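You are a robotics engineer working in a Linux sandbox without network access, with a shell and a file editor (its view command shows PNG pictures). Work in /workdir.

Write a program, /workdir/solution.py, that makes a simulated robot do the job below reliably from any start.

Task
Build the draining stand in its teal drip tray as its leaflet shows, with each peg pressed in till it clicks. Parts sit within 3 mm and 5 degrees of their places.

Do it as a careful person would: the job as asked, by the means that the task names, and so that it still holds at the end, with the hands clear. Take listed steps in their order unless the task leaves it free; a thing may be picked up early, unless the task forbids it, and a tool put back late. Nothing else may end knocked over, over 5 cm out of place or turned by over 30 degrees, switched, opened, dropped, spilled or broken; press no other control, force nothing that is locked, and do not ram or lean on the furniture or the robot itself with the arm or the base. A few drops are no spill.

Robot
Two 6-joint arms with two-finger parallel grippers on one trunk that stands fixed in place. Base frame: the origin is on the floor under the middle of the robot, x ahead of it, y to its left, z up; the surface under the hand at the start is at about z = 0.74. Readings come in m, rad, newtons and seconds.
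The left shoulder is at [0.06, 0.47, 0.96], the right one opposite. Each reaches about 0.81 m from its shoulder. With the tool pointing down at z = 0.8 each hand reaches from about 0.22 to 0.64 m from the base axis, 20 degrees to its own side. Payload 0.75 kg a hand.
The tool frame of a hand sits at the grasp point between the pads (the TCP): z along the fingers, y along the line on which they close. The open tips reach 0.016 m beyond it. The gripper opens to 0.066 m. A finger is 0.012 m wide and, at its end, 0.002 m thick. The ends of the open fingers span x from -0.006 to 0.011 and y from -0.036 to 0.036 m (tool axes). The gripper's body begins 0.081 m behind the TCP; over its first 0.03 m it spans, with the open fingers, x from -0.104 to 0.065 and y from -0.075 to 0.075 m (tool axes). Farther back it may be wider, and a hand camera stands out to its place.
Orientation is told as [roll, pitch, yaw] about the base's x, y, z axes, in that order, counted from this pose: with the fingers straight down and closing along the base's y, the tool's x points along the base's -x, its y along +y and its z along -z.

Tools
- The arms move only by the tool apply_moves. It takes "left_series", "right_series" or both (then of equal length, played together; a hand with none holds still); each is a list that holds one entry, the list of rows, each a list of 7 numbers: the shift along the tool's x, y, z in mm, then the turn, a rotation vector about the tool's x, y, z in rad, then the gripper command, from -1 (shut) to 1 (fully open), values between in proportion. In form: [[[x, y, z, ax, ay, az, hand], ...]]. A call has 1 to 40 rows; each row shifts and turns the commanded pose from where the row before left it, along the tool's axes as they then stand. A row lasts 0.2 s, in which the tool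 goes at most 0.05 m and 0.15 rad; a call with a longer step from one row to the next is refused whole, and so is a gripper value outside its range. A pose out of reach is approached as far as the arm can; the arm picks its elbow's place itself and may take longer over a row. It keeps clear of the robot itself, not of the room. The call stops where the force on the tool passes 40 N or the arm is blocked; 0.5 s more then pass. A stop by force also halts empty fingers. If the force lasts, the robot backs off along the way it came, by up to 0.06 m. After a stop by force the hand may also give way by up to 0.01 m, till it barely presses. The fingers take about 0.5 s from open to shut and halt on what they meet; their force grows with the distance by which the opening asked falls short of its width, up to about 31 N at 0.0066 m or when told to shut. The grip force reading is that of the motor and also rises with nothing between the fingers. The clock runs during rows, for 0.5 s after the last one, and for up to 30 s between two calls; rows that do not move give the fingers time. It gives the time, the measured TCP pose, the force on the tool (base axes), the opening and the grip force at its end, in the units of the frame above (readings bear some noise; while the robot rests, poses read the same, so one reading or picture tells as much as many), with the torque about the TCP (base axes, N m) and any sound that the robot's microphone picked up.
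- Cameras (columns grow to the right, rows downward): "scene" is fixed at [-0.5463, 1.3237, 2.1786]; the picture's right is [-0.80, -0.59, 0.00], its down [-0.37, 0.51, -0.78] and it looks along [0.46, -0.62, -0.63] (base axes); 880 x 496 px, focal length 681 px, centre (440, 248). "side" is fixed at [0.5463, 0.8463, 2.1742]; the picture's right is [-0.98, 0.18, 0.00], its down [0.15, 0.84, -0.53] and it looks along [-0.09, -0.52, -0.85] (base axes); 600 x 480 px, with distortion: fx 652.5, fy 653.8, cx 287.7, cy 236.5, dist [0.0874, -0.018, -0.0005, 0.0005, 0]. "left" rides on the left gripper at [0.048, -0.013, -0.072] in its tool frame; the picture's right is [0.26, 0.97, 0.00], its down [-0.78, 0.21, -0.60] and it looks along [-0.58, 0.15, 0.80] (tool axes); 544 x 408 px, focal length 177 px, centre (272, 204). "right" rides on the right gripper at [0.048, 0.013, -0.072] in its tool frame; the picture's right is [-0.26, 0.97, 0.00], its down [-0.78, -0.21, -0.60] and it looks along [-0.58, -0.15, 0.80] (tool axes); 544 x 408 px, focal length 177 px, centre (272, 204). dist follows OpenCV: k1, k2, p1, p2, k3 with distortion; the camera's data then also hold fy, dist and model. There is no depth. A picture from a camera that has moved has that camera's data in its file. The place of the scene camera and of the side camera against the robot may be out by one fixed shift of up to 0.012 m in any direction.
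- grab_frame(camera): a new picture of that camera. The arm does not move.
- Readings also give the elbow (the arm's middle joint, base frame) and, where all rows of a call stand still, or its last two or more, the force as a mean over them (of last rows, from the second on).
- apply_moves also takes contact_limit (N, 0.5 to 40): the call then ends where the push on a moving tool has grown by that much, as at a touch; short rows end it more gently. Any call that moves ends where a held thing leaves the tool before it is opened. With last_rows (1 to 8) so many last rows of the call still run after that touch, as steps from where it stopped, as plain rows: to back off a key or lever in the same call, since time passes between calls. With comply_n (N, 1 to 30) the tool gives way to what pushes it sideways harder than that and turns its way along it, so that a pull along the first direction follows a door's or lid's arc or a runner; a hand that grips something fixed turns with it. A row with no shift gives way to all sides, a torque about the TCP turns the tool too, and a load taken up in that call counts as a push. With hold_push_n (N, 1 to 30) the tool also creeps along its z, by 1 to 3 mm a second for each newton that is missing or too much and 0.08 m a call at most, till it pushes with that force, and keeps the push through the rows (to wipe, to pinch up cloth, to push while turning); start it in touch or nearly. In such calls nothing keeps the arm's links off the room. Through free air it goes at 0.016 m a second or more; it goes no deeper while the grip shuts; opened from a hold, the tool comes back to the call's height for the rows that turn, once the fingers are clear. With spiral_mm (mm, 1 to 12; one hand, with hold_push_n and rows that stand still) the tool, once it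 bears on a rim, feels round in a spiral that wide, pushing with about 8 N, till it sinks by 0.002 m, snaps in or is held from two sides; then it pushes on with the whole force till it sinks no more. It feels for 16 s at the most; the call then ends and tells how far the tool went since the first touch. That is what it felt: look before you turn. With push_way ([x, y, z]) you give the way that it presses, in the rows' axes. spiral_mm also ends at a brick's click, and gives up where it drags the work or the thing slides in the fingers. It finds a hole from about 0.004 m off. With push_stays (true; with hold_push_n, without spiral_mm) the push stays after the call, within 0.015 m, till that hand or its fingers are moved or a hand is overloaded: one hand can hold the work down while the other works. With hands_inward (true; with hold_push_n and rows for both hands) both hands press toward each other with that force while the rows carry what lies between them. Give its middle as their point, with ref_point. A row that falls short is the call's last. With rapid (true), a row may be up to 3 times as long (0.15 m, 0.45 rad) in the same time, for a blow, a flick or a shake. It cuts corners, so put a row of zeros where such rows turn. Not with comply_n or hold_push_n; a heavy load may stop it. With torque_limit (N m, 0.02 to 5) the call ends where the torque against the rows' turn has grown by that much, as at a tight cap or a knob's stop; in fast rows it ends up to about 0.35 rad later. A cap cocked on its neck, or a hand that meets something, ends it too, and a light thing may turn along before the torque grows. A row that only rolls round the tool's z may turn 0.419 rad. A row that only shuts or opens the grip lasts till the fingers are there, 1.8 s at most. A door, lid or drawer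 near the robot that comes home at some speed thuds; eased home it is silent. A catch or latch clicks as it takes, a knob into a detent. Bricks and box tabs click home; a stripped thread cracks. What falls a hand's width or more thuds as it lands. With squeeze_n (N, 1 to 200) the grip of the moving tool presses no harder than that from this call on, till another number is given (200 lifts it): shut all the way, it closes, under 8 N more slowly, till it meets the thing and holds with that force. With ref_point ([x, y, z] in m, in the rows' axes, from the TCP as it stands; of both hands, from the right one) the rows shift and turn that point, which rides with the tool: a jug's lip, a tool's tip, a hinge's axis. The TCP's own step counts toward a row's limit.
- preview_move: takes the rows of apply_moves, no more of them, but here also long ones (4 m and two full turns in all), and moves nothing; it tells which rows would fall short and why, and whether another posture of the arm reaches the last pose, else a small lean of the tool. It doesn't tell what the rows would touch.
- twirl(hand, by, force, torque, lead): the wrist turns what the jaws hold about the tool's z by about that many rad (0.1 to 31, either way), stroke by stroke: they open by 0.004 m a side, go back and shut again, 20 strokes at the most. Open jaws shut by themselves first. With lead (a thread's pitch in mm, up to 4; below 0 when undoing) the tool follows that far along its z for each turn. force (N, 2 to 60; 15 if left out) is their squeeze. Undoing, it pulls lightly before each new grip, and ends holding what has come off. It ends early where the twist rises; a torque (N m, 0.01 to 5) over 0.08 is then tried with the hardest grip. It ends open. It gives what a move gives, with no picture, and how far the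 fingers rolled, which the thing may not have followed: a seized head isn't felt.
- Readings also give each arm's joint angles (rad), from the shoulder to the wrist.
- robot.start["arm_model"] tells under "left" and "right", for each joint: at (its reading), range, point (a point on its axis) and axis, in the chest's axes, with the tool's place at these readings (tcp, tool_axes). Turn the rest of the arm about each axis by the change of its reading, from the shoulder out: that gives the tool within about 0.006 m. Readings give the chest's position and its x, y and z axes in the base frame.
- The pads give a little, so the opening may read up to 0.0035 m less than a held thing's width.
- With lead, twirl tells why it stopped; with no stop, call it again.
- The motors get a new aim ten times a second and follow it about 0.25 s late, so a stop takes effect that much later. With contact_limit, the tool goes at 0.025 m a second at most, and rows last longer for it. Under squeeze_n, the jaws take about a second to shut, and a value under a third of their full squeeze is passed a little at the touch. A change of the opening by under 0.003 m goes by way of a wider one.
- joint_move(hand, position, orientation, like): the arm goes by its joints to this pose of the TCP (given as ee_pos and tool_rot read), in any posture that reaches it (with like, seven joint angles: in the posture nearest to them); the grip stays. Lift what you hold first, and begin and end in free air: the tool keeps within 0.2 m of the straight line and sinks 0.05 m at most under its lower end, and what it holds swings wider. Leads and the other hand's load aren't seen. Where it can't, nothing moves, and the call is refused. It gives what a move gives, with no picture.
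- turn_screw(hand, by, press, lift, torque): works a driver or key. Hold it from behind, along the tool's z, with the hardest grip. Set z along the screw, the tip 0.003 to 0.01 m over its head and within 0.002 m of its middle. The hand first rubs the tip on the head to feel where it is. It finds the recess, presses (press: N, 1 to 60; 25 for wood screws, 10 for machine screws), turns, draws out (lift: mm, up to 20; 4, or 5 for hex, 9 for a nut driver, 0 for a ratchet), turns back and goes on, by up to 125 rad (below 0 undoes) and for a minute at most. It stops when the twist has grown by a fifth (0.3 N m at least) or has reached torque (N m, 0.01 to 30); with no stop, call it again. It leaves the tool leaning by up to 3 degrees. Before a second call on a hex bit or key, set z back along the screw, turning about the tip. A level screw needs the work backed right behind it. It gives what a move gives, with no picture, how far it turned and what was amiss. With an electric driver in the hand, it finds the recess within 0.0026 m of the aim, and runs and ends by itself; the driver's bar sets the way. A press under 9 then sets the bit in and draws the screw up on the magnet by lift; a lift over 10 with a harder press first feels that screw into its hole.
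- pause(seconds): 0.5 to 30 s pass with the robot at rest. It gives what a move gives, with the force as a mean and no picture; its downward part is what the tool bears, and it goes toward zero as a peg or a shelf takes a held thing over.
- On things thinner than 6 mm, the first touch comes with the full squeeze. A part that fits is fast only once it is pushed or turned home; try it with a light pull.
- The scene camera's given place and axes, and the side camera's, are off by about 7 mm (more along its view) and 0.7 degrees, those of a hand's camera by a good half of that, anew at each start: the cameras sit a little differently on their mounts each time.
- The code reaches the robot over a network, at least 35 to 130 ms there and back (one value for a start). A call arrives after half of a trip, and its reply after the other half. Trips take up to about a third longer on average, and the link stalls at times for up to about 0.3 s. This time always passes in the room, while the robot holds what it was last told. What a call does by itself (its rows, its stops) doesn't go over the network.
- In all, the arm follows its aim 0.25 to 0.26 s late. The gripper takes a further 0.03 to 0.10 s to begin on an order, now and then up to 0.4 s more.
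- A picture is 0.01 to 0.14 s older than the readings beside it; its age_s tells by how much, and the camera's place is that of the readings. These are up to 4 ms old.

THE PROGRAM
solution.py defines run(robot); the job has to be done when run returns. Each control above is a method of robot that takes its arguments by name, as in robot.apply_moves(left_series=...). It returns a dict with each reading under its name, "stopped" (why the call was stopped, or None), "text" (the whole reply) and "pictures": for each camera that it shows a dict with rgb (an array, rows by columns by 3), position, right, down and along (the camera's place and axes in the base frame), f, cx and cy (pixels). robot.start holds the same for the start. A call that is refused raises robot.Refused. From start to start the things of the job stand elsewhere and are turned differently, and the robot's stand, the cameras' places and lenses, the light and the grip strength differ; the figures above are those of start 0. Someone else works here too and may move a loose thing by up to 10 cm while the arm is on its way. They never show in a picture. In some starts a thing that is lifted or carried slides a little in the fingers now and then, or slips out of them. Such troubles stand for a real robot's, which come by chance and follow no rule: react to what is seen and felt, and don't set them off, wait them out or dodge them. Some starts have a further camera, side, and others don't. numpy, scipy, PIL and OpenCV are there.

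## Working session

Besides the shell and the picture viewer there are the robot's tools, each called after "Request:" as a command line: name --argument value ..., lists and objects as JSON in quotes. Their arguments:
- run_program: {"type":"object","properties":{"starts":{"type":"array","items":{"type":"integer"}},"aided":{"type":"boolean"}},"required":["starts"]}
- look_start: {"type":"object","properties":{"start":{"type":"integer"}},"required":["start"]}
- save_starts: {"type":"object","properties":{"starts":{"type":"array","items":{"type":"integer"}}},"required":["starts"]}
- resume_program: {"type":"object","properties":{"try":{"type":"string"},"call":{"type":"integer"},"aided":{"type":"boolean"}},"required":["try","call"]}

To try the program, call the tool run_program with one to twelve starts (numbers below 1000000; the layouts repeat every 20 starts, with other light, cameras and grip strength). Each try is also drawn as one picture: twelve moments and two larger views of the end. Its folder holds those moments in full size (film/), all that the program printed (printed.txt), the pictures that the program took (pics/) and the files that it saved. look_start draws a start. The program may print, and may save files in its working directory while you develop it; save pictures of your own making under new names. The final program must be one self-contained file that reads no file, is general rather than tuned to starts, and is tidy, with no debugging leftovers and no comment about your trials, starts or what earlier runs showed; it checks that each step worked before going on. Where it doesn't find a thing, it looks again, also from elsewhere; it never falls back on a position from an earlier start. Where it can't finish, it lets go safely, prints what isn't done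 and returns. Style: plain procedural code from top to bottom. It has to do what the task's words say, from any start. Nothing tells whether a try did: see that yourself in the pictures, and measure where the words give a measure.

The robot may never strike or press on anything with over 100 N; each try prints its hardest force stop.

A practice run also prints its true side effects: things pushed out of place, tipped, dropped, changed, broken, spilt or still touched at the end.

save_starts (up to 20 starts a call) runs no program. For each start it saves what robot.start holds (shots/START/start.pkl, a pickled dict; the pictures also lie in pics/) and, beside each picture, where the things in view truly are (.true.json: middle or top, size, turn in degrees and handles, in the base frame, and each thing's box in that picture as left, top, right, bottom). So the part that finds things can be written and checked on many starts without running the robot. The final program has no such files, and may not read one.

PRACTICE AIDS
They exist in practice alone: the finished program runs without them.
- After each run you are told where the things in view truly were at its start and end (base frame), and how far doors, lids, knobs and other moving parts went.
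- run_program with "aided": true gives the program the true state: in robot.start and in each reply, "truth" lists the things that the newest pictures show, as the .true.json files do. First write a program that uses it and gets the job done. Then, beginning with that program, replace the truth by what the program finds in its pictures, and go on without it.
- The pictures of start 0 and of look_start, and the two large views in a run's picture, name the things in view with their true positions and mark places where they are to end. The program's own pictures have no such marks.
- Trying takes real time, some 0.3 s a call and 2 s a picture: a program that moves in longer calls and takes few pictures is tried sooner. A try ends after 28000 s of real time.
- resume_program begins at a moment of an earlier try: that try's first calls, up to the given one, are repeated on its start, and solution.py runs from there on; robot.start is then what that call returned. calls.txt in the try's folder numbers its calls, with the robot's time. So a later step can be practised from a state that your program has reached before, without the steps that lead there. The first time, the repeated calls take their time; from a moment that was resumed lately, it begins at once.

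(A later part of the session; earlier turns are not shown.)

```bash
cd /workdir && cat src/p3_vision.py src/p4_finding.py
```

```text
# ---------------------------------------------------------------- shapes

def segment(a, b, spacing=0.005):
    """Points along an edge, each with the edge's direction."""
    a, b = np.array(a, float), np.array(b, float)
    count = max(2, int(size(b - a) / spacing))
    along = (np.arange(count) + 1.0) / (count + 1.0)
    return np.c_[a + along[:, None] * (b - a), np.tile(unit(b - a), (count, 1))]


def arc(centre, radius, angles):
    c, s, zero = np.cos(angles), np.sin(angles), np.zeros(len(angles))
    return np.c_[centre + radius * np.c_[c, s, zero], -s, c, zero]


def bar_shape(length, height, notches, depth, notched, holes):
    """Edges and solid boxes of a bar: x along it, z up, origin in its middle."""
    top, floor, side = notched * height / 2, notched * (height / 2 - depth), WIDTH / 2
    cuts = [-length / 2] + [n + s * NOTCH / 2 for n in notches for s in (-1, 1)] + [length / 2]
    profile, boxes = [(-length / 2, -top)], [((-length / 2, -side, -top), (length / 2, side, floor))]
    for i, (a, b) in enumerate(zip(cuts, cuts[1:])):
        profile += [(a, floor if i % 2 else top), (b, floor if i % 2 else top)]
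        if i % 2 == 0:
            boxes.append(((a, -side, -top), (b, side, top)))
    profile.append((length / 2, -top))
    edges = []
    for (x0, z0), (x1, z1) in zip(profile, profile[1:] + profile[:1]):
        edges += [segment((x0, y, z0), (x1, y, z1)) for y in (-side, side)]
        edges.append(segment((x0, -side, z0), (x0, side, z0), 0.003))
    rims = [arc((x, 0, height / 2), HOLE_RADIUS, np.arange(12) * np.pi / 6) for x in holes]
    return dict(edges=np.vstack(edges), rims=np.vstack(rims) if rims else np.zeros((0, 6)),
                boxes=np.sort(np.array(boxes), axis=1))


def tray_shape():
    """The tray's outline, counter-clockwise, with the origin in the middle of its underside."""
    x, y = TRAY_SIZE[:2] / 2
    r = TRAY_CORNER
    edges = [segment((x, r - y, 0), (x, y - r, 0)), segment((x - r, y, 0), (r - x, y, 0)),
             segment((-x, y - r, 0), (-x, r - y, 0)), segment((r - x, -y, 0), (x - r, -y, 0))]
    boxes = [((-x, -y, 0), (x, y, TRAY_FLOOR))]
    for side in (-1, 1):
        boxes += [((side * x, -y, 0), (side * (x - 0.005), y, TRAY_SIZE[2])),
                  ((-x, side * y, 0), (x, side * (y - 0.005), TRAY_SIZE[2]))]
        boxes += [((pocket + side * 0.011, -0.09, 0), (pocket + side * 0.014, 0.09, FENCE_TOP)) for pocket in POCKETS]
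    boxes = np.sort(np.array(boxes), axis=1)
    return dict(edges=np.vstack(edges), boxes=boxes, solids=boxes)


def peg_shape(length):
    """A peg stands along z with the origin at its tip."""
    r = PEG_RADIUS * 0.9
    return dict(boxes=np.array([((-r, -r, TENON), (r, r, length)), ((-r / 2, -r / 2, 0), (r / 2, r / 2, TENON))]))


def with_bounds(shape):
    low, high = shape['boxes'][:, 0].min(0), shape['boxes'][:, 1].max(0)
    return {'solids': [(low, high)], **shape, 'bounds': (low, high), 'radius': size(high - low) / 2}


SHAPES = {kind: with_bounds(shape) for kind, shape in {
    'tray': tray_shape(),
    'leaflet': dict(boxes=np.array([((0, -0.215, -0.02), (0.15, 0.215, 0.305))])),
    'holder': dict(boxes=np.array([((-0.122, -0.048, 0), (0.122, 0.048, 0.028))])),
    'platform': dict(boxes=np.array([((-0.3, -0.6, 0), (0.17, 0.6, 0.095))])),
    'unseen back': dict(boxes=np.array([((0, -0.25, 0), (0.2, 0.3, 0.28))])),
    'unseen side': dict(boxes=np.array([((0.25, -0.5, 0), (0.7, -0.2, 0.15))])),
    **{kind: bar_shape(**sizes) for kind, sizes in BARS.items()},
    **{kind: peg_shape(length) for kind, length in PEGS.items()}}.items()}
PLAIN, TEAL_EDGE, DARK_TO_LIGHT = range(3)


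def hidden(thing, eye, points, shrink=0.0):
    """Which points the thing's boxes hide from the eye."""
    back = inverse(thing['pose'])
    start = carry(back, eye)
    rays = (carry(back, points) - start)[:, None]
    rays = np.where(np.abs(rays) < 1e-9, 1e-9, rays)
    boxes = SHAPES[thing['kind']]['boxes']
    a, b = (boxes[:, 0] + shrink - start) / rays, (boxes[:, 1] - shrink - start) / rays
    enter, leave = np.minimum(a, b).max(2), np.maximum(a, b).min(2)
    return ((enter < leave) & (enter < 1) & (leave > 0)).any(1)


def middle(thing):
    return carry(thing['pose'], np.mean(SHAPES[thing['kind']]['bounds'], 0))


def in_between(other, eye, thing):
    """Whether the other thing may hide some of the thing from the eye."""
    rays = [middle(each) - eye for each in (other, thing)]
    spans = [SHAPES[each['kind']]['radius'] / size(ray) for each, ray in zip((other, thing), rays)]
    return max(spans) > 0.7 or size(unit(rays[0]) - unit(rays[1])) < 1.2 * sum(spans)


def peg_outline(length, eye):
    """The flanks, the rounded head and the shoulder of a peg as seen from the eye, given in the peg's axes."""
    facing, edges = np.arctan2(eye[1], eye[0]), []
    for radius, low, high in ((PEG_RADIUS, TENON, length - ROUNDING), (TENON_RADIUS, 0.002, 0.008)):
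        graze = np.arccos(min(radius / size(eye[:2]), 1))
        for x, y, _ in arc((0, 0, 0), radius, facing + np.array([graze, -graze]))[:, :3]:
            edges.append(segment((x, y, low), (x, y, high)))
    angles = np.arange(-7.5, 8) * np.pi / 8
    head = arc((0, 0, length - ROUNDING), PEG_RADIUS - ROUNDING, facing + angles)
    outward, toward = np.cross(head[:, 3:], UP), unit(eye - head[:, :3])
    slant = np.arctan(-(outward * toward).sum(1) / toward[:, 2])
    shown = np.where(slant > 0, np.abs(np.cos(angles)) + np.abs(toward[:, 2]) > 0.7, toward[:, 2] > 0.6)
    slant = np.where(slant > 0, slant, np.pi / 4)[:, None]
    head[:, :3] += ROUNDING * (np.cos(slant) * outward + np.sin(slant) * UP)
    return np.vstack([*edges, head[shown], arc((0, 0, TENON), PEG_RADIUS, facing + angles[5:11])])


def tray_outline(eye):
    """The tray's silhouette and the upper edges of those sides of the fences that face a near eye."""
    rim = SHAPES['tray']['edges'].copy()
    outward = np.cross(rim[:, 3:], UP)
    distance = ((rim[:, :3] - eye) * outward).sum(1)
    wall = TRAY_WALL[((distance[:, None] + TRAY_WALL[:, 0]) / (eye[2] - TRAY_WALL[:, 1])).argmax(1)]
    rim[:, :3] += outward * wall[:, :1] + UP * wall[:, 1:]
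    fences = [np.zeros((0, 6))]
    for pocket in POCKETS:
        for step in np.array([(1, 0, 0), (-1, 0, 0), (0, 1, 0), (0, -1, 0)]):
            ridge = (pocket, 0, FENCE_TOP) + step * POCKET_HALF
            aside = (eye - ridge) @ step
            facing = step * (1 if aside > 0.15 * eye[2] else -1)
            along = np.cross(facing, UP) * (POCKET_HALF - 0.004)
            fences.append(segment(ridge + 0.0011 * facing - along, ridge + 0.0011 * facing + along))
    fences = np.vstack(fences)
    fences = fences[size(fences[:, :3] - eye) < 0.3]
    return np.vstack([rim, fences]), np.r_[np.full(len(rim), TEAL_EDGE), np.full(len(fences), DARK_TO_LIGHT)]


def outline(thing, eye):
    """The thing's edges as seen from the eye: points with directions in its own axes, and their sorts."""
    kind, shape = thing['kind'], SHAPES[thing['kind']]
    local = carry(inverse(thing['pose']), eye)
    if kind == 'tray':
        return tray_outline(local)
    if kind in PEGS:
        edges = peg_outline(PEGS[kind], local)
        edges = edges[edges[:, 2] > 0.02 * thing.get('sunk', 0)]
        return edges, np.full(len(edges), PLAIN)
    edges = np.vstack([shape['edges'], shape['rims']])
    sorts = np.r_[np.full(len(shape['edges']), PLAIN), np.full(len(shape['rims']), DARK_TO_LIGHT)]
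    shown = ~hidden(thing, eye, carry(thing['pose'], edges[:, :3]), shrink=0.00005)
    return edges[shown], sorts[shown]


# ---------------------------------------------------------------- pictures

def finger_mask(arm, margin):
    """Where the hand's own fingers may be in its camera's picture, with a margin of some pixels."""
    mask = np.zeros(arm['lens']['shape'], np.uint8)
    opening = arm['width'] if arm['load'] else arm['opening']
    for finger in np.split(hand_balls(opening)[:2 * len(FINGER), :3], 2):
        pixels = project(dict(arm['lens'], pose=eye_in_tool(arm)), finger)
        hull = cv2.convexHull(pixels[pixels[:, 0] > -5e3].astype(np.int32))
        cv2.polylines(cv2.fillConvexPoly(mask, hull, 1), [hull], True, 1, 2 * margin)
    mask[-24:] = 1
    return mask > 0


def make_view(picture, arm=None):
    """A picture made ready for measuring, with a mask of what the dark robot leaves free."""
    image = cv2.GaussianBlur(picture['rgb'].astype(np.float32), (0, 0), 0.7)
    image /= np.percentile(image.max(2), 85)
    red, green, blue = np.moveaxis(cv2.GaussianBlur(image, (0, 0), 1.0), 2, 0)
    bright = np.maximum(np.maximum(red, green), blue)
    view = dict(lens_of(picture), image=image, pose=camera_pose(picture))
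    dark = bright < 0.16
    if arm is not None:
        grey = np.minimum(np.minimum(red, green), blue) > 0.75 * bright
        dark |= finger_mask(arm, 12) & grey & (blue < 1.1 * red) & (bright < 0.4)
        dark |= finger_mask(arm, 2) & (blue > 0.62 * red) & (bright < np.where(grey & (blue < 1.15 * red), 0.6, 0.25))
    dark = cv2.morphologyEx(dark.astype(np.uint8), cv2.MORPH_OPEN, np.ones((5, 5), np.uint8))
    _, patches, stats, _ = cv2.connectedComponentsWithStats(dark)
    robot = (dark > 0) & (stats[:, cv2.CC_STAT_AREA] > 600)[patches]
    free = cv2.distanceTransform(np.pad(~robot, 1).astype(np.uint8), cv2.DIST_L2, 3)[1:-1, 1:-1]
    teal = ((np.minimum(green, 1.15 * blue) - red) / (green + red + 0.05) > 0.22).astype(np.float32)
    view.update(free=free, teal=teal)
    if arm is not None:
        view['arm'] = arm
        view['q'] = joints_for(arm, view['pose'] @ inverse(arm['mount']), NO_ERRORS)
        place_view(view)
    return view


def place_view(view):
    view['pose'] = tool_pose(view['arm'], view['q']) @ eye_in_tool(view['arm'])


def project(view, points):
    """Pixels of points; those behind the camera land outside the picture."""
    local = carry(inverse(view['pose']), points)
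    depth = local[..., 2:]
    return np.where(depth > 0.01, local[..., :2] / np.maximum(depth, 0.01) * view['f'] + view['centre'], -1e4)


def sample(image, pixels):
    grid = np.ascontiguousarray(pixels, np.float32)
    grid = grid.reshape(len(grid), -1, 2)
    values = cv2.remap(image, grid, None, cv2.INTER_LINEAR, borderMode=cv2.BORDER_CONSTANT)
    return values.reshape(pixels.shape[:-1] + image.shape[2:])


# ---------------------------------------------------------------- fitting edges

def edge_pixels(thing, view, edges):
    """Where edge points lie in the picture, and the edges' normals there."""
    pixels = project(view, carry(thing['pose'], edges[:, :3]))
    along = unit(project(view, carry(thing['pose'], edges[:, :3] + 1e-4 * edges[:, 3:])) - pixels)
    return pixels, along[:, ::-1] * (-1, 1)


def edge_marks(thing, view, others):
    """The edge points that this view should show clearly, and their sorts."""
    eye = view['pose'][:3, 3]
    edges, sorts = outline(thing, eye)
    points = carry(thing['pose'], edges[:, :3])
    pixels, normals = edge_pixels(thing, view, edges)
    keep = (sample(view['free'], pixels) > 4) & (size(points - eye) < 0.6)
    for other in others:
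        if keep.any() and in_between(other, eye, thing):
            keep[keep] = ~hidden(other, eye, points[keep], shrink=-0.001)
    edges, sorts, pixels, normals = (a[keep] for a in (edges, sorts, pixels, normals))
    i, j = cKDTree(pixels).query_pairs(5.5, output_type='ndarray').T
    crowded = ((np.abs(((pixels[i] - pixels[j]) * normals[i]).sum(1)) < 2.5)
               & (size(np.cross(edges[i, :3] - edges[j, :3], edges[i, 3:])) > 0.003)
               & (np.abs((normals[i] * normals[j]).sum(1)) > 0.8))
    keep = ~np.isin(np.arange(len(edges)), np.r_[i[crowded], j[crowded]]) | (sorts != PLAIN)
    return edges[keep], sorts[keep]


def find_edges(view, sorts, pixels, normals, reach):
    """For each mark, how far along its normal the picture's edge lies, and how sharp that edge is."""
    step = 0.5 if reach < 10 else 1.0
    offsets = np.arange(-reach - 2 * step, reach + 2.5 * step, step)
    line = pixels[:, None] + offsets[:, None] * normals[:, None]
    aside = 1.3 * normals[:, None, ::-1] * (-1, 1) * (sorts != DARK_TO_LIGHT)[:, None, None]
    colours = sum(sample(view['image'], line + k * aside) for k in (-1, 0, 1)) / 3
    slope = (colours[:, 2:] - colours[:, :-2]) / (2 * step)
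    sharp = np.linalg.norm(slope, axis=2) / np.sqrt(3)
    sharp[sorts == TEAL_EDGE] = (slope @ (1, -0.5, -0.5))[sorts == TEAL_EDGE]
    sharp[sorts == DARK_TO_LIGHT] = slope.mean(2)[sorts == DARK_TO_LIGHT]
    before, middle, after = sharp[:, :-2], sharp[:, 1:-1], sharp[:, 2:]
    offsets = offsets[2:-2]
    peaks = (middle >= before) & (middle > after) & (sample(view['free'], line[:, 2:-2]) > 3)
    rim = sorts == TEAL_EDGE
    if rim.any():
        inside = sample(view['teal'], line[rim, 2:-2] - 2.5 * normals[rim, None])
        beyond = sample(view['image'], line[rim, 2:-2] + 2.5 * normals[rim, None])
        peaks[rim] &= (inside > 0.5) & (beyond[..., 0] > 0.35) & (beyond[..., 0] > 1.1 * beyond[..., 1])
    merit = np.where(peaks, np.sqrt(np.maximum(middle, 0)), 0) * np.exp(-0.5 * (offsets / reach) ** 2)
    best = np.arange(len(pixels)), merit.argmax(1)
    bend = np.minimum(before[best] + after[best] - 2 * middle[best], -1e-9)
    found = offsets[best[1]] + step * np.clip(0.5 * (before[best] - after[best]) / bend, -1, 1)
    return found, np.where(peaks[best], middle[best], 0)


def spread_about(frame, spread):
    """A spread of shifts and turns about a frame in a thing, as a matrix in the thing's own axes."""
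    matrix = np.kron(np.eye(2), frame[:3, :3])
    matrix[:3, 3:] = np.cross(frame[:3, 3], frame[:3, :3].T).T
    return matrix * spread


def measure_edges(thing, view, others, reach, frame):
    """For each mark: how a step of the frame moves it across its edge, how far off it is, and its weight."""
    edges, sorts = edge_marks(thing, view, others)
    if len(edges) == 0:
        return np.zeros((0, 8))
    pixels, normals = edge_pixels(thing, view, edges)
    found, sharp = find_edges(view, sorts, pixels, normals, reach)
    points, relative = carry(inverse(frame) @ thing['pose'], edges[:, :3]), inverse(view['pose']) @ frame
    local = carry(relative, points)
    pull = np.c_[normals, -(normals * local[:, :2]).sum(1) / local[:, 2]] * view['f'] / local[:, 2:] @ relative[:3, :3]
    weights = np.clip((sharp - np.where(sorts == TEAL_EDGE, 0.02, 0.006)) / 0.025, 0, 1)
    weights *= (sorts != DARK_TO_LIGHT) | (reach < 8)
    return np.c_[pull, np.cross(points, pull), found, weights]


def fit(thing, views, spread, reaches=(5, 3, 2, 2), others=(), riders=()):
    """Moves a copy of the thing, and of the riders with it, till the edges meet the pictures'. spread is how far
    it may be off. The copy also tells the share of edges met, their number and the pose's information."""
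    prior, group = thing['pose'], [thing, *riders]
    others = [other for other in others if not any(other is member for member in group)]
    spread = np.diag(spread) if np.ndim(spread) == 1 else spread
    stiffness = np.linalg.inv(spread @ spread.T)
    thing = dict(thing, met=0.0, marks=0, information=np.zeros((6, 6)))
    for reach in reaches:
        copies = [dict(member, pose=thing['pose'] @ inverse(prior) @ member['pose']) for member in group]
        marks = [measure_edges(copy, view, others + copies[:i] + copies[i + 1:], reach, thing['pose'])
                 for view in views for i, copy in enumerate(copies)]
        marks = np.vstack([np.zeros((0, 8)), *marks])
        if len(marks) == 0:
            return dict(thing, met=0.0, marks=0)
        rows, misses, weights = marks[:, :6], marks[:, 6], marks[:, 7]
        scale = 4.0 * min(1.0, 40 * np.sqrt(len(views)) / max(weights.sum(), 1.0))
        drift, step = difference(prior, thing['pose']), np.zeros(6)
        for width in np.geomspace(reach, max(0.5, reach / 6), 5):
            trust = scale * weights / (1 + ((misses - rows @ step) / width) ** 2) ** 2
            information = rows.T @ (rows * trust[:, None])
            step = np.linalg.solve(information + stiffness, rows.T @ (trust * misses) - stiffness @ drift)
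        left = misses - rows @ step
        thing.update(pose=moved(thing['pose'], step), information=information, marks=len(left),
                     met=float(np.mean((np.abs(left) < 0.9) * np.minimum(2 * weights, 1))))
    return thing

# ---------------------------------------------------------------- the tray and the arms' errors

def plan_pixels(view, corner, size, cell, height):
    """Pixels of the cells of a level grid; its rows run along y and its columns along x."""
    x, y = np.meshgrid(corner[0] + cell * np.arange(size[0]), corner[1] + cell * np.arange(size[1]))
    return project(view, np.dstack([x, y, np.full(x.shape, height)]))


def spot_tray(views):
    """The tray, roughly, as the rectangle that best covers what is teal on the table; or None."""
    corner, size, cell = np.array([0.05, -0.55]), (200, 275), 0.004
    votes = np.zeros(size[::-1], np.float32)
    for view in views:
        pixels = plan_pixels(view, corner, size, cell, TABLE + 0.009)
        red, green, _ = np.moveaxis(sample(view['image'], pixels), 2, 0)
        bare = (red > 0.3) & (red > 0.75 * green)
        votes += (sample(view['teal'], pixels) - 0.7 * bare) * (sample(view['free'], pixels) > 2)
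    x, y = np.meshgrid(*[cell * np.arange(-46, 47)] * 2)
    best = (0.0, None)
    for yaw in np.radians(np.arange(-90, 90, 2)):
        u, v = x * np.cos(yaw) + y * np.sin(yaw), y * np.cos(yaw) - x * np.sin(yaw)
        cover = (np.abs(u) < TRAY_SIZE[0] / 2) & (np.abs(v) < TRAY_SIZE[1] / 2)
        score = cv2.filter2D(votes, -1, (cover / cover.sum()).astype(np.float32), borderType=cv2.BORDER_CONSTANT)
        _, top, _, at = cv2.minMaxLoc(score)
        if top > best[0]:
            best = (top, flat_pose(*(corner + cell * np.array(at)), TABLE, yaw))
    return dict(kind='tray', pose=best[1]) if best[0] > 0.1 else None


def sight_tray(view, guess):
    """The tray's pose before one camera, whatever the arm's errors, with a matrix that whitens its error."""
    loose = (0.04, 0.04, 0.02, 0.08, 0.08, 0.15)
    reaches = (25, 16, 10, 6, 3, 2, 2)
    found = fit(guess, [view], loose, reaches)
    if found['met'] < 0.6:
        spotted = spot_tray([view])
        if spotted is not None:
            found = max(found, fit(spotted, [view], loose, reaches), key=lambda tray: tray['met'])
    if found['met'] < 0.4 or found['marks'] < 50:
        return None
    if found['pose'][:2, 0] @ guess['pose'][:2, 0] < 0:
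        half_turn = np.diag([-1.0, -1, 1, -1, -1, 1])
        found.update(pose=found['pose'] @ pose(turn=spin(2, np.pi)),
                     information=half_turn @ found['information'] @ half_turn)
    spread = np.linalg.inv(found['information'] + np.diag(np.array(loose) ** -2.0))
    spread += np.diag(np.array([0.0004] * 3 + [0.0012] * 3) ** 2)
    return dict(view=view, relative=inverse(view['pose']) @ found['pose'], pose=found['pose'],
                whiten=np.linalg.inv(np.linalg.cholesky(spread)))


ERROR_SPREAD = np.array([0.003] * 3 + [0.01, 0.01, 0.03] + [0.02, 0.02, 0.07, 0.05, 0.07]
                        + [0.006] * 3 + [0.005] * 3)


def error_effect(arm, q, errors, point):
    """The camera's pose, and how each of the arm's errors shifts and turns what it sees at a point."""
    tool, axes, pivots = chain(arm, q, errors)
    eye = tool @ eye_in_tool(arm, errors)
    turns = np.vstack([np.zeros((3, 3)), np.eye(3), axes[1:], np.zeros((3, 3)), eye[:3, :3].T])
    pivots = np.vstack([np.tile(arm['shoulder'], (6, 1)), pivots[1:], np.tile(eye[:3, 3], (6, 1))])
    shifts = np.cross(turns, point - pivots)
    shifts[:3], shifts[11:14] = np.eye(3), eye[:3, :3].T
    return eye, np.c_[shifts, turns].T


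def solve_errors(sightings, moved_at):
    """Both arms' errors from their sightings of the tray, which may have been moved before one of them."""
    errors = np.zeros((2, 17))
    trays = np.array([(*s['pose'][:2, 3], heading(s['pose'])) for s in (sightings[0], sightings[-1])])
    stiffness = np.r_[np.tile(ERROR_SPREAD, 2), np.full(6, 10.0)] ** -2.0
    for width in (100, 30, 10, 5, 3, 3, 3):
        normal, pull, misses = np.diag(stiffness), -stiffness * np.r_[errors.ravel(), np.zeros(6)], []
        for i, sighting in enumerate(sightings):
            view, side, spell = sighting['view'], HANDS.index(sighting['view']['arm']['hand']), int(i >= moved_at)
            tray = flat_pose(*trays[spell, :2], TABLE, trays[spell, 2])
            eye, effect = error_effect(view['arm'], view['q'], errors[side], tray[:3, 3])
            rows = np.zeros((6, 40))
            rows[:, 17 * side:17 * side + 17] = effect
            rows[:, 34 + 3 * spell:37 + 3 * spell] = -np.eye(6)[:, (0, 1, 5)]
            rows = sighting['whiten'] @ np.kron(np.eye(2), tray[:3, :3].T) @ rows
            miss = sighting['whiten'] @ difference(eye @ sighting['relative'], tray)
            misses.append(np.linalg.norm(miss))
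            weight = 1 / (1 + (misses[-1] / width) ** 2)
            normal, pull = normal + weight * rows.T @ rows, pull + weight * rows.T @ miss
        step = np.linalg.solve(normal, pull)
        errors, trays = errors + step[:34].reshape(2, 17), trays + step[34:].reshape(2, 3)
    misses = np.array(misses)
    return dict(errors=errors, tray=flat_pose(*trays[1, :2], TABLE, trays[1, 2]), misses=misses, moved_at=moved_at,
                cost=9 * np.log1p((misses / 3) ** 2).sum() + ((errors / ERROR_SPREAD) ** 2).sum())
```

```bash
cd /workdir && cat src/p5_parts.py src/p65_stand.py src/p6_looking.py
```

```text
# ---------------------------------------------------------------- finding parts

CELL = 0.002
PLAN = np.mgrid[0.12:0.86:CELL, -0.56:0.66:CELL].T
HALF_TURN = np.radians(np.arange(0, 180, 2))
LYING = (0.012, 0.008, 0.008, 0.2, 0.08, 0.05)
STANDING = (0.006, 0.006, 0.003, 0.01, 0.01, 0.001)


def plan_view(views, height, layer=lambda view: view['image']):
    """A layer of the pictures as seen from above at one height, blended."""
    points = np.dstack([PLAN, np.full(PLAN.shape[:2], height)]).astype(np.float32)
    total, weights = 0, 0
    for view in views:
        pixels, rays = project(view, points), view['pose'][:3, 3].astype(np.float32) - points
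        weight = (sample(view['free'], pixels) > 2) * rays[..., 2] ** 2 * 0.01 / (rays ** 2).sum(2) ** 2.5
        total, weights = total + np.atleast_3d(sample(layer(view), pixels)) * weight[..., None], weights + weight
    return (total / (weights[..., None] + 1e-3)).astype(np.float32)


def search_plan(image, yaws, rate):
    """For each cell, the best rating over all headings, and that heading. rate is handed a function
    that gives the image's means over a box at (u, v) of some length and width, in the turned axes."""
    rows, columns = image.shape[:2]
    best, best_yaw = np.full((rows, columns), -np.inf), np.zeros((rows, columns))
    for yaw in yaws:
        c, s = abs(np.cos(yaw)), abs(np.sin(yaw))
        extent = (int(columns * c + rows * s), int(columns * s + rows * c))
        warp = cv2.getRotationMatrix2D((columns / 2, rows / 2), np.degrees(yaw), 1)
        warp[:, 2] += (np.array(extent) - (columns, rows)) / 2
        turned = cv2.warpAffine(image, warp, extent, borderMode=cv2.BORDER_REPLICATE)

        def mean(u, v, length, width):
            box = tuple(2 * int(side / CELL / 2) + 1 for side in (length, width))
            return np.roll(cv2.blur(turned, box), (-round(v / CELL), -round(u / CELL)), (0, 1))

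        rating = cv2.warpAffine(rate(mean), warp, (columns, rows), flags=cv2.INTER_LINEAR | cv2.WARP_INVERSE_MAP)
        best_yaw[rating > best] = yaw
        best = np.maximum(best, rating)
    return best, best_yaw


def peaks(rating, yaws, least, length, width, count):
    """The best cells as (rating, x, y, heading), each ruling out a strip around itself."""
    rating, found = rating.copy(), []
    while len(found) < count and rating.max() > least:
        cell = np.unravel_index(rating.argmax(), rating.shape)
        found.append((rating[cell], *PLAN[cell], yaws[cell]))
        local = np.abs((PLAN - PLAN[cell]) @ spin(2, yaws[cell])[:2, :2])
        rating[(local[..., 0] < length / 2) & (local[..., 1] < width / 2)] = -np.inf
    return found


def find_leaflet(views):
    """The leaflet, by the line where its white foot meets the table; or None."""
    image = plan_view(views, TABLE + 0.002)
    white = np.clip(4 * (image.min(2) / (image.max(2) + 0.15) - 0.42), 0, 1) * (image.min(2) > 0.35)

    def rate(mean):
        beside = mean(0.012, 0.235, 0.014, 0.03) + mean(0.012, -0.235, 0.014, 0.03)
        return mean(0.009, 0, 0.012, 0.41) - mean(-0.009, 0, 0.012, 0.41) - 0.15 * beside

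    rating, yaws = search_plan(white.astype(np.float32), np.radians(np.arange(-50, 51)), rate)
    rating[(PLAN[..., 0] < 0.4) | (np.abs(PLAN[..., 1]) > 0.4)] = 0
    for rated, x, y, yaw in peaks(rating, yaws, 0.35, 1, 1, 1):
        return dict(kind='leaflet', pose=flat_pose(x, y, TABLE, yaw) @ pose(turn=spin(1, 0.46)), met=rated)
    return None


def best_views(thing, views, count):
    points = carry(thing['pose'], np.linspace(*SHAPES[thing['kind']]['bounds'], 7))
    worth = [np.mean((sample(view['free'], project(view, points)) > 4) / size(points - view['pose'][:3, 3]) ** 2)
             for view in views]
    return [views[i] for i in np.argsort(worth)[::-1][:count] if worth[i] > 0]


def overlaps(thing, others):
    points = carry(thing['pose'], load_balls(thing['kind'], np.eye(4))[:, :3])
    return any((box_gaps(other, points) < 0.001).sum() > 3 for other in others if other['kind'] != 'tray')


def merit(found):
    """The share of a fit's edges that are met, less if few of them are in view."""
    return found['met'] * found['marks'] / (found['marks'] + 200 * SHAPES[found['kind']]['radius'])


def choose(guesses, wanted, others, least):
    """The set of guesses that fits best, of the kinds wanted and not where something else is."""
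    guesses = [guess for guess in sorted(guesses, key=merit, reverse=True)
               if merit(guess) > least and guess['kind'] in wanted and not overlaps(guess, others)]
    sets = []
    for kinds in permutations(sorted({guess['kind'] for guess in guesses})):
        chosen = []
        for guess in sorted(guesses, key=lambda guess: kinds.index(guess['kind'])):
            if sum(each['kind'] == guess['kind'] for each in chosen) < wanted.count(guess['kind']) and not overlaps(guess, chosen):
                chosen.append(guess)
        sets.append(chosen)
    return max(sets, key=lambda chosen: sum((merit(each) - 0.4) * SHAPES[each['kind']]['radius'] for each in chosen))


def find_standing_pegs(views, wanted, others, holes):
    """Pegs stand in one of the given holes, or in the holder, where they show as spots that no picture sees blue."""
    def blue(view):
        return (view['image'][..., 2] > 0.95 * view['image'][..., 0]).astype(np.float32) * (1 - view['teal'])

    share = (plan_view(views, PEG_FOOT + 0.022, blue) + plan_view(views, PEG_FOOT + 0.032, blue))[..., 0] / 2
    around = np.min([np.roll(cv2.blur(share, (5, 5)), shift, (0, 1))
                     for shift in ((9, 0), (-9, 0), (0, 9), (0, -9))], 0)
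    rating = 0.5 * around + 0.5 * cv2.blur(share, (19, 19)) - 2.5 * cv2.blur(share, (3, 3))
    spots = [pose((x, y, PEG_FOOT)) for _, x, y, _ in peaks(rating, np.zeros(rating.shape), 0.1, 0.04, 0.04, 14)]
    guesses = [dict(kind=kind, pose=foot, sunk=True) for foot in spots + holes for kind in PEGS]
    guesses = [fit(guess, best_views(guess, views, 10), STANDING, (4, 2, 2), others)
               for guess in guesses if not overlaps(guess, others)]
    return choose(guesses, wanted, others, 0.5)


def spread_of(thing, spread):
    """A spread given along and across a part's length, put in the order of its own axes."""
    return np.array(spread)[[2, 1, 0, 5, 4, 3]] if thing['kind'] in PEGS else np.array(spread)


def resting_poses(kind, axis):
    """The ways in which a part may lie along the x of a pose, with its middle at that pose's origin."""
    if kind in PEGS:
        return axis @ pose(turn=spin(1, np.array([-1, 1]) * np.pi / 2)) @ pose((0, 0, -(PEGS[kind] + TENON) / 2))
    return axis @ pose(turn=spin(0, np.arange(4) * np.pi / 2))


def fit_lying(kinds, axis, views, others):
    """Fits of all the ways to lie about an axis; if none is good, also where the best one fits along its length."""
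    def fit_all(axis):
        ways = [dict(kind=kind, pose=T) for kind in kinds for T in resting_poses(kind, axis)]
        near = best_views(ways[0], views, 6)
        fits = [fit(way, near, spread_of(way, LYING), (6, 4, 2, 2), others) for way in ways]
        best = int(np.argmax([merit(found) for found in fits]))
        return fits, fits[best], fits[best]['pose'] @ inverse(ways[best]['pose']) @ axis, near

    fits, best, axis, near = fit_all(axis)
    if 0.4 < merit(best) < 0.78:
        slides = SHAPES[best['kind']]['radius'] * np.linspace(-0.9, 0.9, 25)[:, None] * axis[:3, 0]
        merits = [merit(fit(dict(best, pose=shifted(best['pose'], slide)), near, spread_of(best, LYING), (3,), others))
                  for slide in slides]
        fits += fit_all(shifted(axis, slides[np.argmax(merits)]))[0]
    return fits


def bright_strips(images, length, width, border):
    """Strips of bright wood with darker borders in plan views at some heights, as (the height's number, x, y, heading)."""
    def rate(mean):
        halves = [(u, mean(u, 0, length / 2 - 0.004, width)) for u in (-length / 4, length / 4)]
        sides = sum(np.tanh(5 * (inside - mean(u, v, length / 2, 0.004))) for u, inside in halves for v in (-border, border))
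        ends = sum(np.tanh(5 * (mean(u - 0.006 * np.sign(u), 0, 0.004, width) - mean(u + 0.006 * np.sign(u), 0, 0.004, width)))
                   for u in (-length / 2, length / 2))
        return (sides + 0.7 * ends) / 5.4

    ratings, yaws = np.swapaxes([search_plan(np.log(image[..., 0] + 0.05), HALF_TURN, rate) for image in images], 0, 1)
    ratings *= np.array([cv2.blur(image[..., 0] - 1.15 * image[..., 2], (3, 3)) > 0.05 for image in images])
    level = ratings.argmax(0)
    strips = peaks(ratings.max(0), np.take_along_axis(yaws, level[None], 0)[0], 0.3, 1.2 * length, 0.03, 40)
    return [(level.flat[size(PLAN - (x, y)).argmin()], x, y, yaw) for _, x, y, yaw in strips]


def find_lying(views, wanted, others):
    """Parts of the wanted kinds that lie about."""
    lengths = {kind: PEGS[kind] - TENON if kind in PEGS else BARS[kind]['length'] for kind in wanted}
    tops = (0.020, 0.027, 0.035) if len(wanted) > 2 else (0.012, 0.020, 0.027, 0.035, 0.045, 0.055)
    images = [plan_view(views, TABLE + top) for top in tops]
    guesses = []
    for length in sorted(set(lengths.values()), reverse=True):
        kinds, tried = [kind for kind in lengths if lengths[kind] == length], 0
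        width, border, half = (0.008, 0.010, PEG_RADIUS) if kinds[0] in PEGS else (0.016, 0.016, 0.012)
        for level, x, y, yaw in bright_strips(images, length, width, border):
            axis = flat_pose(x, y, TABLE + tops[level] - half, yaw)
            sure = [guess for guess in guesses if merit(guess) > 0.78]
            if tried < 8 and not overlaps(dict(kind=kinds[0], pose=resting_poses(kinds[0], axis)[0]), others + sure):
                guesses += fit_lying(kinds, axis, views, others)
                tried += 1
    return choose(guesses, wanted, others, 0.64)


# ---------------------------------------------------------------- the stand

def stand_slots():
    """The places in the leaflet's order, each with its pose in the tray's axes and the slots that it rests on."""
    slots = [dict(kind='bearer', seat=flat_pose(x, 0, TRAY_FLOOR + 0.014, np.pi / 2), on=()) for x in POCKETS]
    slots += [dict(kind=kind, seat=pose((0, y, TRAY_FLOOR + 0.026)), on=(0, 1))
              for kind, y in zip(('plate rail', 'plate rail', 'cup rail'), LANES)]
    for kind, rail in (('long peg', 4), ('short peg', 3), ('short peg', 2)):
        slots += [dict(kind=kind, seat=shifted(slots[rail]['seat'], (x, 0, 0.013 - TENON)), on=(rail,), hole=hole)
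                  for hole, x in enumerate(BARS[slots[rail]['kind']]['holes'])]
    return slots


SLOTS = stand_slots()
ENTRY = {'bearer': 0.008, 'plate rail': 0.015, 'cup rail': 0.015, 'long peg': TENON, 'short peg': TENON}


def placed():
    return {thing['slot']: thing for thing in WORLD['things'] if 'slot' in thing}


def seated_bars():
    return [part for part in placed().values() if part['kind'] in BARS and not part.get('unchecked')]


def unfinished():
    """The slots that are empty, or hold a bar not yet seen seated or a peg that has not clicked."""
    done = [part['slot'] for part in seated_bars() + [part for part in placed().values() if part.get('clicked')]]
    return [slot for slot in range(len(SLOTS)) if slot not in done]


def free_slots(kind):
    return [slot for slot in range(len(SLOTS)) if SLOTS[slot]['kind'] == kind and slot not in placed()]


def slot_pose(slot):
    return WORLD['tray']['pose'] @ SLOTS[slot]['seat']


def set_tray(T):
    WORLD['tray']['pose'] = flat_pose(*T[:2, 3], TABLE, heading(T))
    for part in placed().values():
        part['pose'] = WORLD['tray']['pose'] @ part['seat']


def settle(part, slot):
    if part['kind'] in PEGS:
        part['pose'] = shifted(slot_pose(slot), (0, 0, 0 if part.get('clicked') else 0.003))
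    part.update(slot=slot, seat=inverse(WORLD['tray']['pose']) @ part['pose'], sunk=part['kind'] in PEGS)


def nearest_like(part, target):
    ways = target @ like_turns(part['kind'], 360)
    return ways[np.argmax(np.einsum('kij,ij->k', ways[:, :3, :3], part['pose'][:3, :3]))]


def misfit(part, target):
    """How far the part's corners are from where they belong, at most."""
    return size(corners(part) - corners(dict(part, pose=nearest_like(part, target)))).max()


def hole_under(peg):
    """The free slot in whose hole the peg's tip stands, if any."""
    for slot in free_slots(peg['kind']):
        off = carry(inverse(slot_pose(slot)), peg['pose'][:3, 3])
        if size(off[:2]) < 0.005 and abs(off[2]) < 0.009 and peg['pose'][2, 2] > 0.95:
            return slot
    return None


def hole_cost(peg, slot):
    """How unlikely the peg is to click in this hole. The pegs fit a rail's holes in the order in which they
    stand in the holder, counted from either end of the rail; holes that gave no click are put back."""
    rail, = SLOTS[slot]['on']
    last = len(BARS[SLOTS[rail]['kind']]['holes']) - 1
    pairs = [(other['number'] % 4, SLOTS[at]['hole']) for at, other in [*placed().items(), (slot, peg)]
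             if SLOTS[at]['on'] == (rail,)]
    in_order = all(number == hole for number, hole in pairs) or all(number == last - hole for number, hole in pairs)
    return peg['tried'].count(slot) + 1.5 * (not in_order) + 0.3 * (rail != (3, 2, 4)[peg['number'] // 4 % 3])


def targets_for(part):
    """The poses of the slots that the part may go to next."""
    costs = {slot: hole_cost(part, slot) if part['kind'] in PEGS else 0 for slot in free_slots(part['kind'])}
    return {slot: slot_pose(slot) for slot, cost in costs.items() if cost == min(costs.values())}


# ---------------------------------------------------------------- looking around

def look(arm):
    picture = WORLD['robot'].grab_frame(camera=arm['hand'])['pictures'][arm['hand']]
    return make_view(picture, arm)


def viewpoints(arm, points, lowest, count=400):
    """Clear postures with the hand somewhere over the points."""
    chance, tries = WORLD['chance'], 30 * count
    places = chance.uniform([*(points.min(0)[:2] - 0.12), lowest], [*(points.max(0)[:2] + 0.12), lowest + 0.16], (tries, 3))
    turns = rotation(chance.normal(0, (0.35, 0.35, 0), (tries, 3))) @ spin(2, chance.uniform(-np.pi, np.pi, tries))
    q = joints_for(arm, pose(places, turns @ DOWN))
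    q = q[(room(q) > 0.08) & (np.abs(q[:, 3]) < 1.4) & (places[:, 0] > 0.17) & (np.abs(places[:, 1] - 0.05) < 0.52)]
    return q[:2 * count][clearance(arm, q[:2 * count]) > 0.035][:count]


def sight_quality(arm, q, points):
    """How well the hand's camera sees each point from each posture: near, steep and past the fingers."""
    eyes = tool_pose(arm, q) @ eye_in_tool(arm)
    free = cv2.erode(np.pad(~finger_mask(arm, 12), 1).astype(np.float32), np.ones((15, 15)))[1:-1, 1:-1]
    rays = eyes[:, None, :3, 3] - points
    shown = sample(free, project(dict(arm['lens'], pose=eyes), points))
    return shown * np.maximum(unit(rays)[..., 2], 0) * (0.22 / np.maximum(size(rays), 0.19)) ** 2


def visit(arm, postures):
    """Takes a picture from each of the postures that can be reached, nearest first."""
    postures = list(postures)
    while postures:
        goal = postures.pop(int(np.argmin([size((q - arm['q']) * (2, 2, 1, 1, 1, 0.7)) for q in postures])))
        if find_route(arm, goal) is not None:
            travel(arm, goal)
            yield look(arm)


def survey(arm, points, count, lowest=0.86):
    """Pictures that together show the points well."""
    q = viewpoints(arm, points, lowest)
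    if len(q) == 0:
        return []
    quality, seen, chosen = sight_quality(arm, q, points), np.zeros(len(points)), []
    for _ in range(min(count, len(q))):
        gain = -np.exp(-(seen + quality)).sum(1)
        gain[chosen] = -np.inf
        chosen.append(int(gain.argmax()))
        seen += quality[chosen[-1]]
    return list(visit(arm, q[chosen]))


def table_points(x, y):
    grid = np.mgrid[x[0]:x[1]:0.03, y[0]:y[1]:0.03].reshape(2, -1).T
    return np.c_[grid, np.full(len(grid), TABLE + 0.02)]


def park(arm):
    """Takes the hand up and to its own side."""
    side = np.sign(arm['shoulder'][1])
    goal = joints_for(arm, pose((0.29, 0.44 * side, 1.02), DOWN))
    if np.abs(goal - arm['q']).max() > 0.1:
        travel(arm, goal)


def telling_postures(arm, tray, count):
    """Postures from which sightings of the tray tell most about the arm's errors."""
    rim = carry(tray['pose'], SHAPES['tray']['edges'][::6, :3])
    q = viewpoints(arm, rim, 0.87, 1500)
    quality = sight_quality(arm, q, rim)
    worth = quality.mean(1) * (quality > 0).mean(1) ** 3
    best = np.argsort(-worth)[:len(q) // 4]
    effects = np.array([error_effect(arm, each, arm['errors'], tray['pose'][:3, 3])[1] for each in q[best]])
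    effects = np.concatenate([effects, np.tile(-np.eye(6)[:, (0, 1, 5)], (len(best), 1, 1))], 2)
    effects *= np.sqrt(worth[best, None, None]) / np.array([0.0005] * 3 + [0.002] * 3)[:, None]
    gains, known, chosen = np.swapaxes(effects, 1, 2) @ effects, np.diag(np.r_[ERROR_SPREAD, 1, 1, 1] ** -2.0), []
    for _ in range(count):
        merit = np.linalg.slogdet(known + gains)[1]
        merit[chosen] = -np.inf
        chosen.append(int(merit.argmax()))
        known = known + gains[chosen[-1]]
    return q[best[chosen]]


def calibrate(tray):
    """Measures both arms' errors on the tray and returns the pictures taken since it last moved."""
    sightings = []
    for arm in ARMS.values():
        park(partner(arm))
        for count in (5, 7, 5, 5):
            for view in visit(arm, telling_postures(arm, tray, count)):
                sighting = sight_tray(view, tray)
                sightings += [sighting] if sighting else []
            if not sightings:
                continue
            result = solve_errors(sightings, 0)
            if (result['misses'] > 6).sum() > 1:
                result = min((solve_errors(sightings, at) for at in range(len(sightings))), key=lambda r: r['cost'])
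            tray['pose'] = result['tray']
            for each, errors in zip(ARMS.values(), result['errors']):
                each['errors'] = errors
            if sum(s['view']['arm'] is arm and miss < 6 for s, miss in zip(sightings, result['misses'])) >= 10:
                break
        else:
            raise Trouble('the %s arm could not measure itself on the tray' % arm['hand'])
    views = [sighting['view'] for sighting in sightings[result['moved_at']:]]
    for view in views:
        place_view(view)
    note('calibration', result['moved_at'], result['misses'], result['errors'] * 1000, tray['pose'][:2, 3] * 1000, np.degrees(heading(tray['pose'])))
    return views
```

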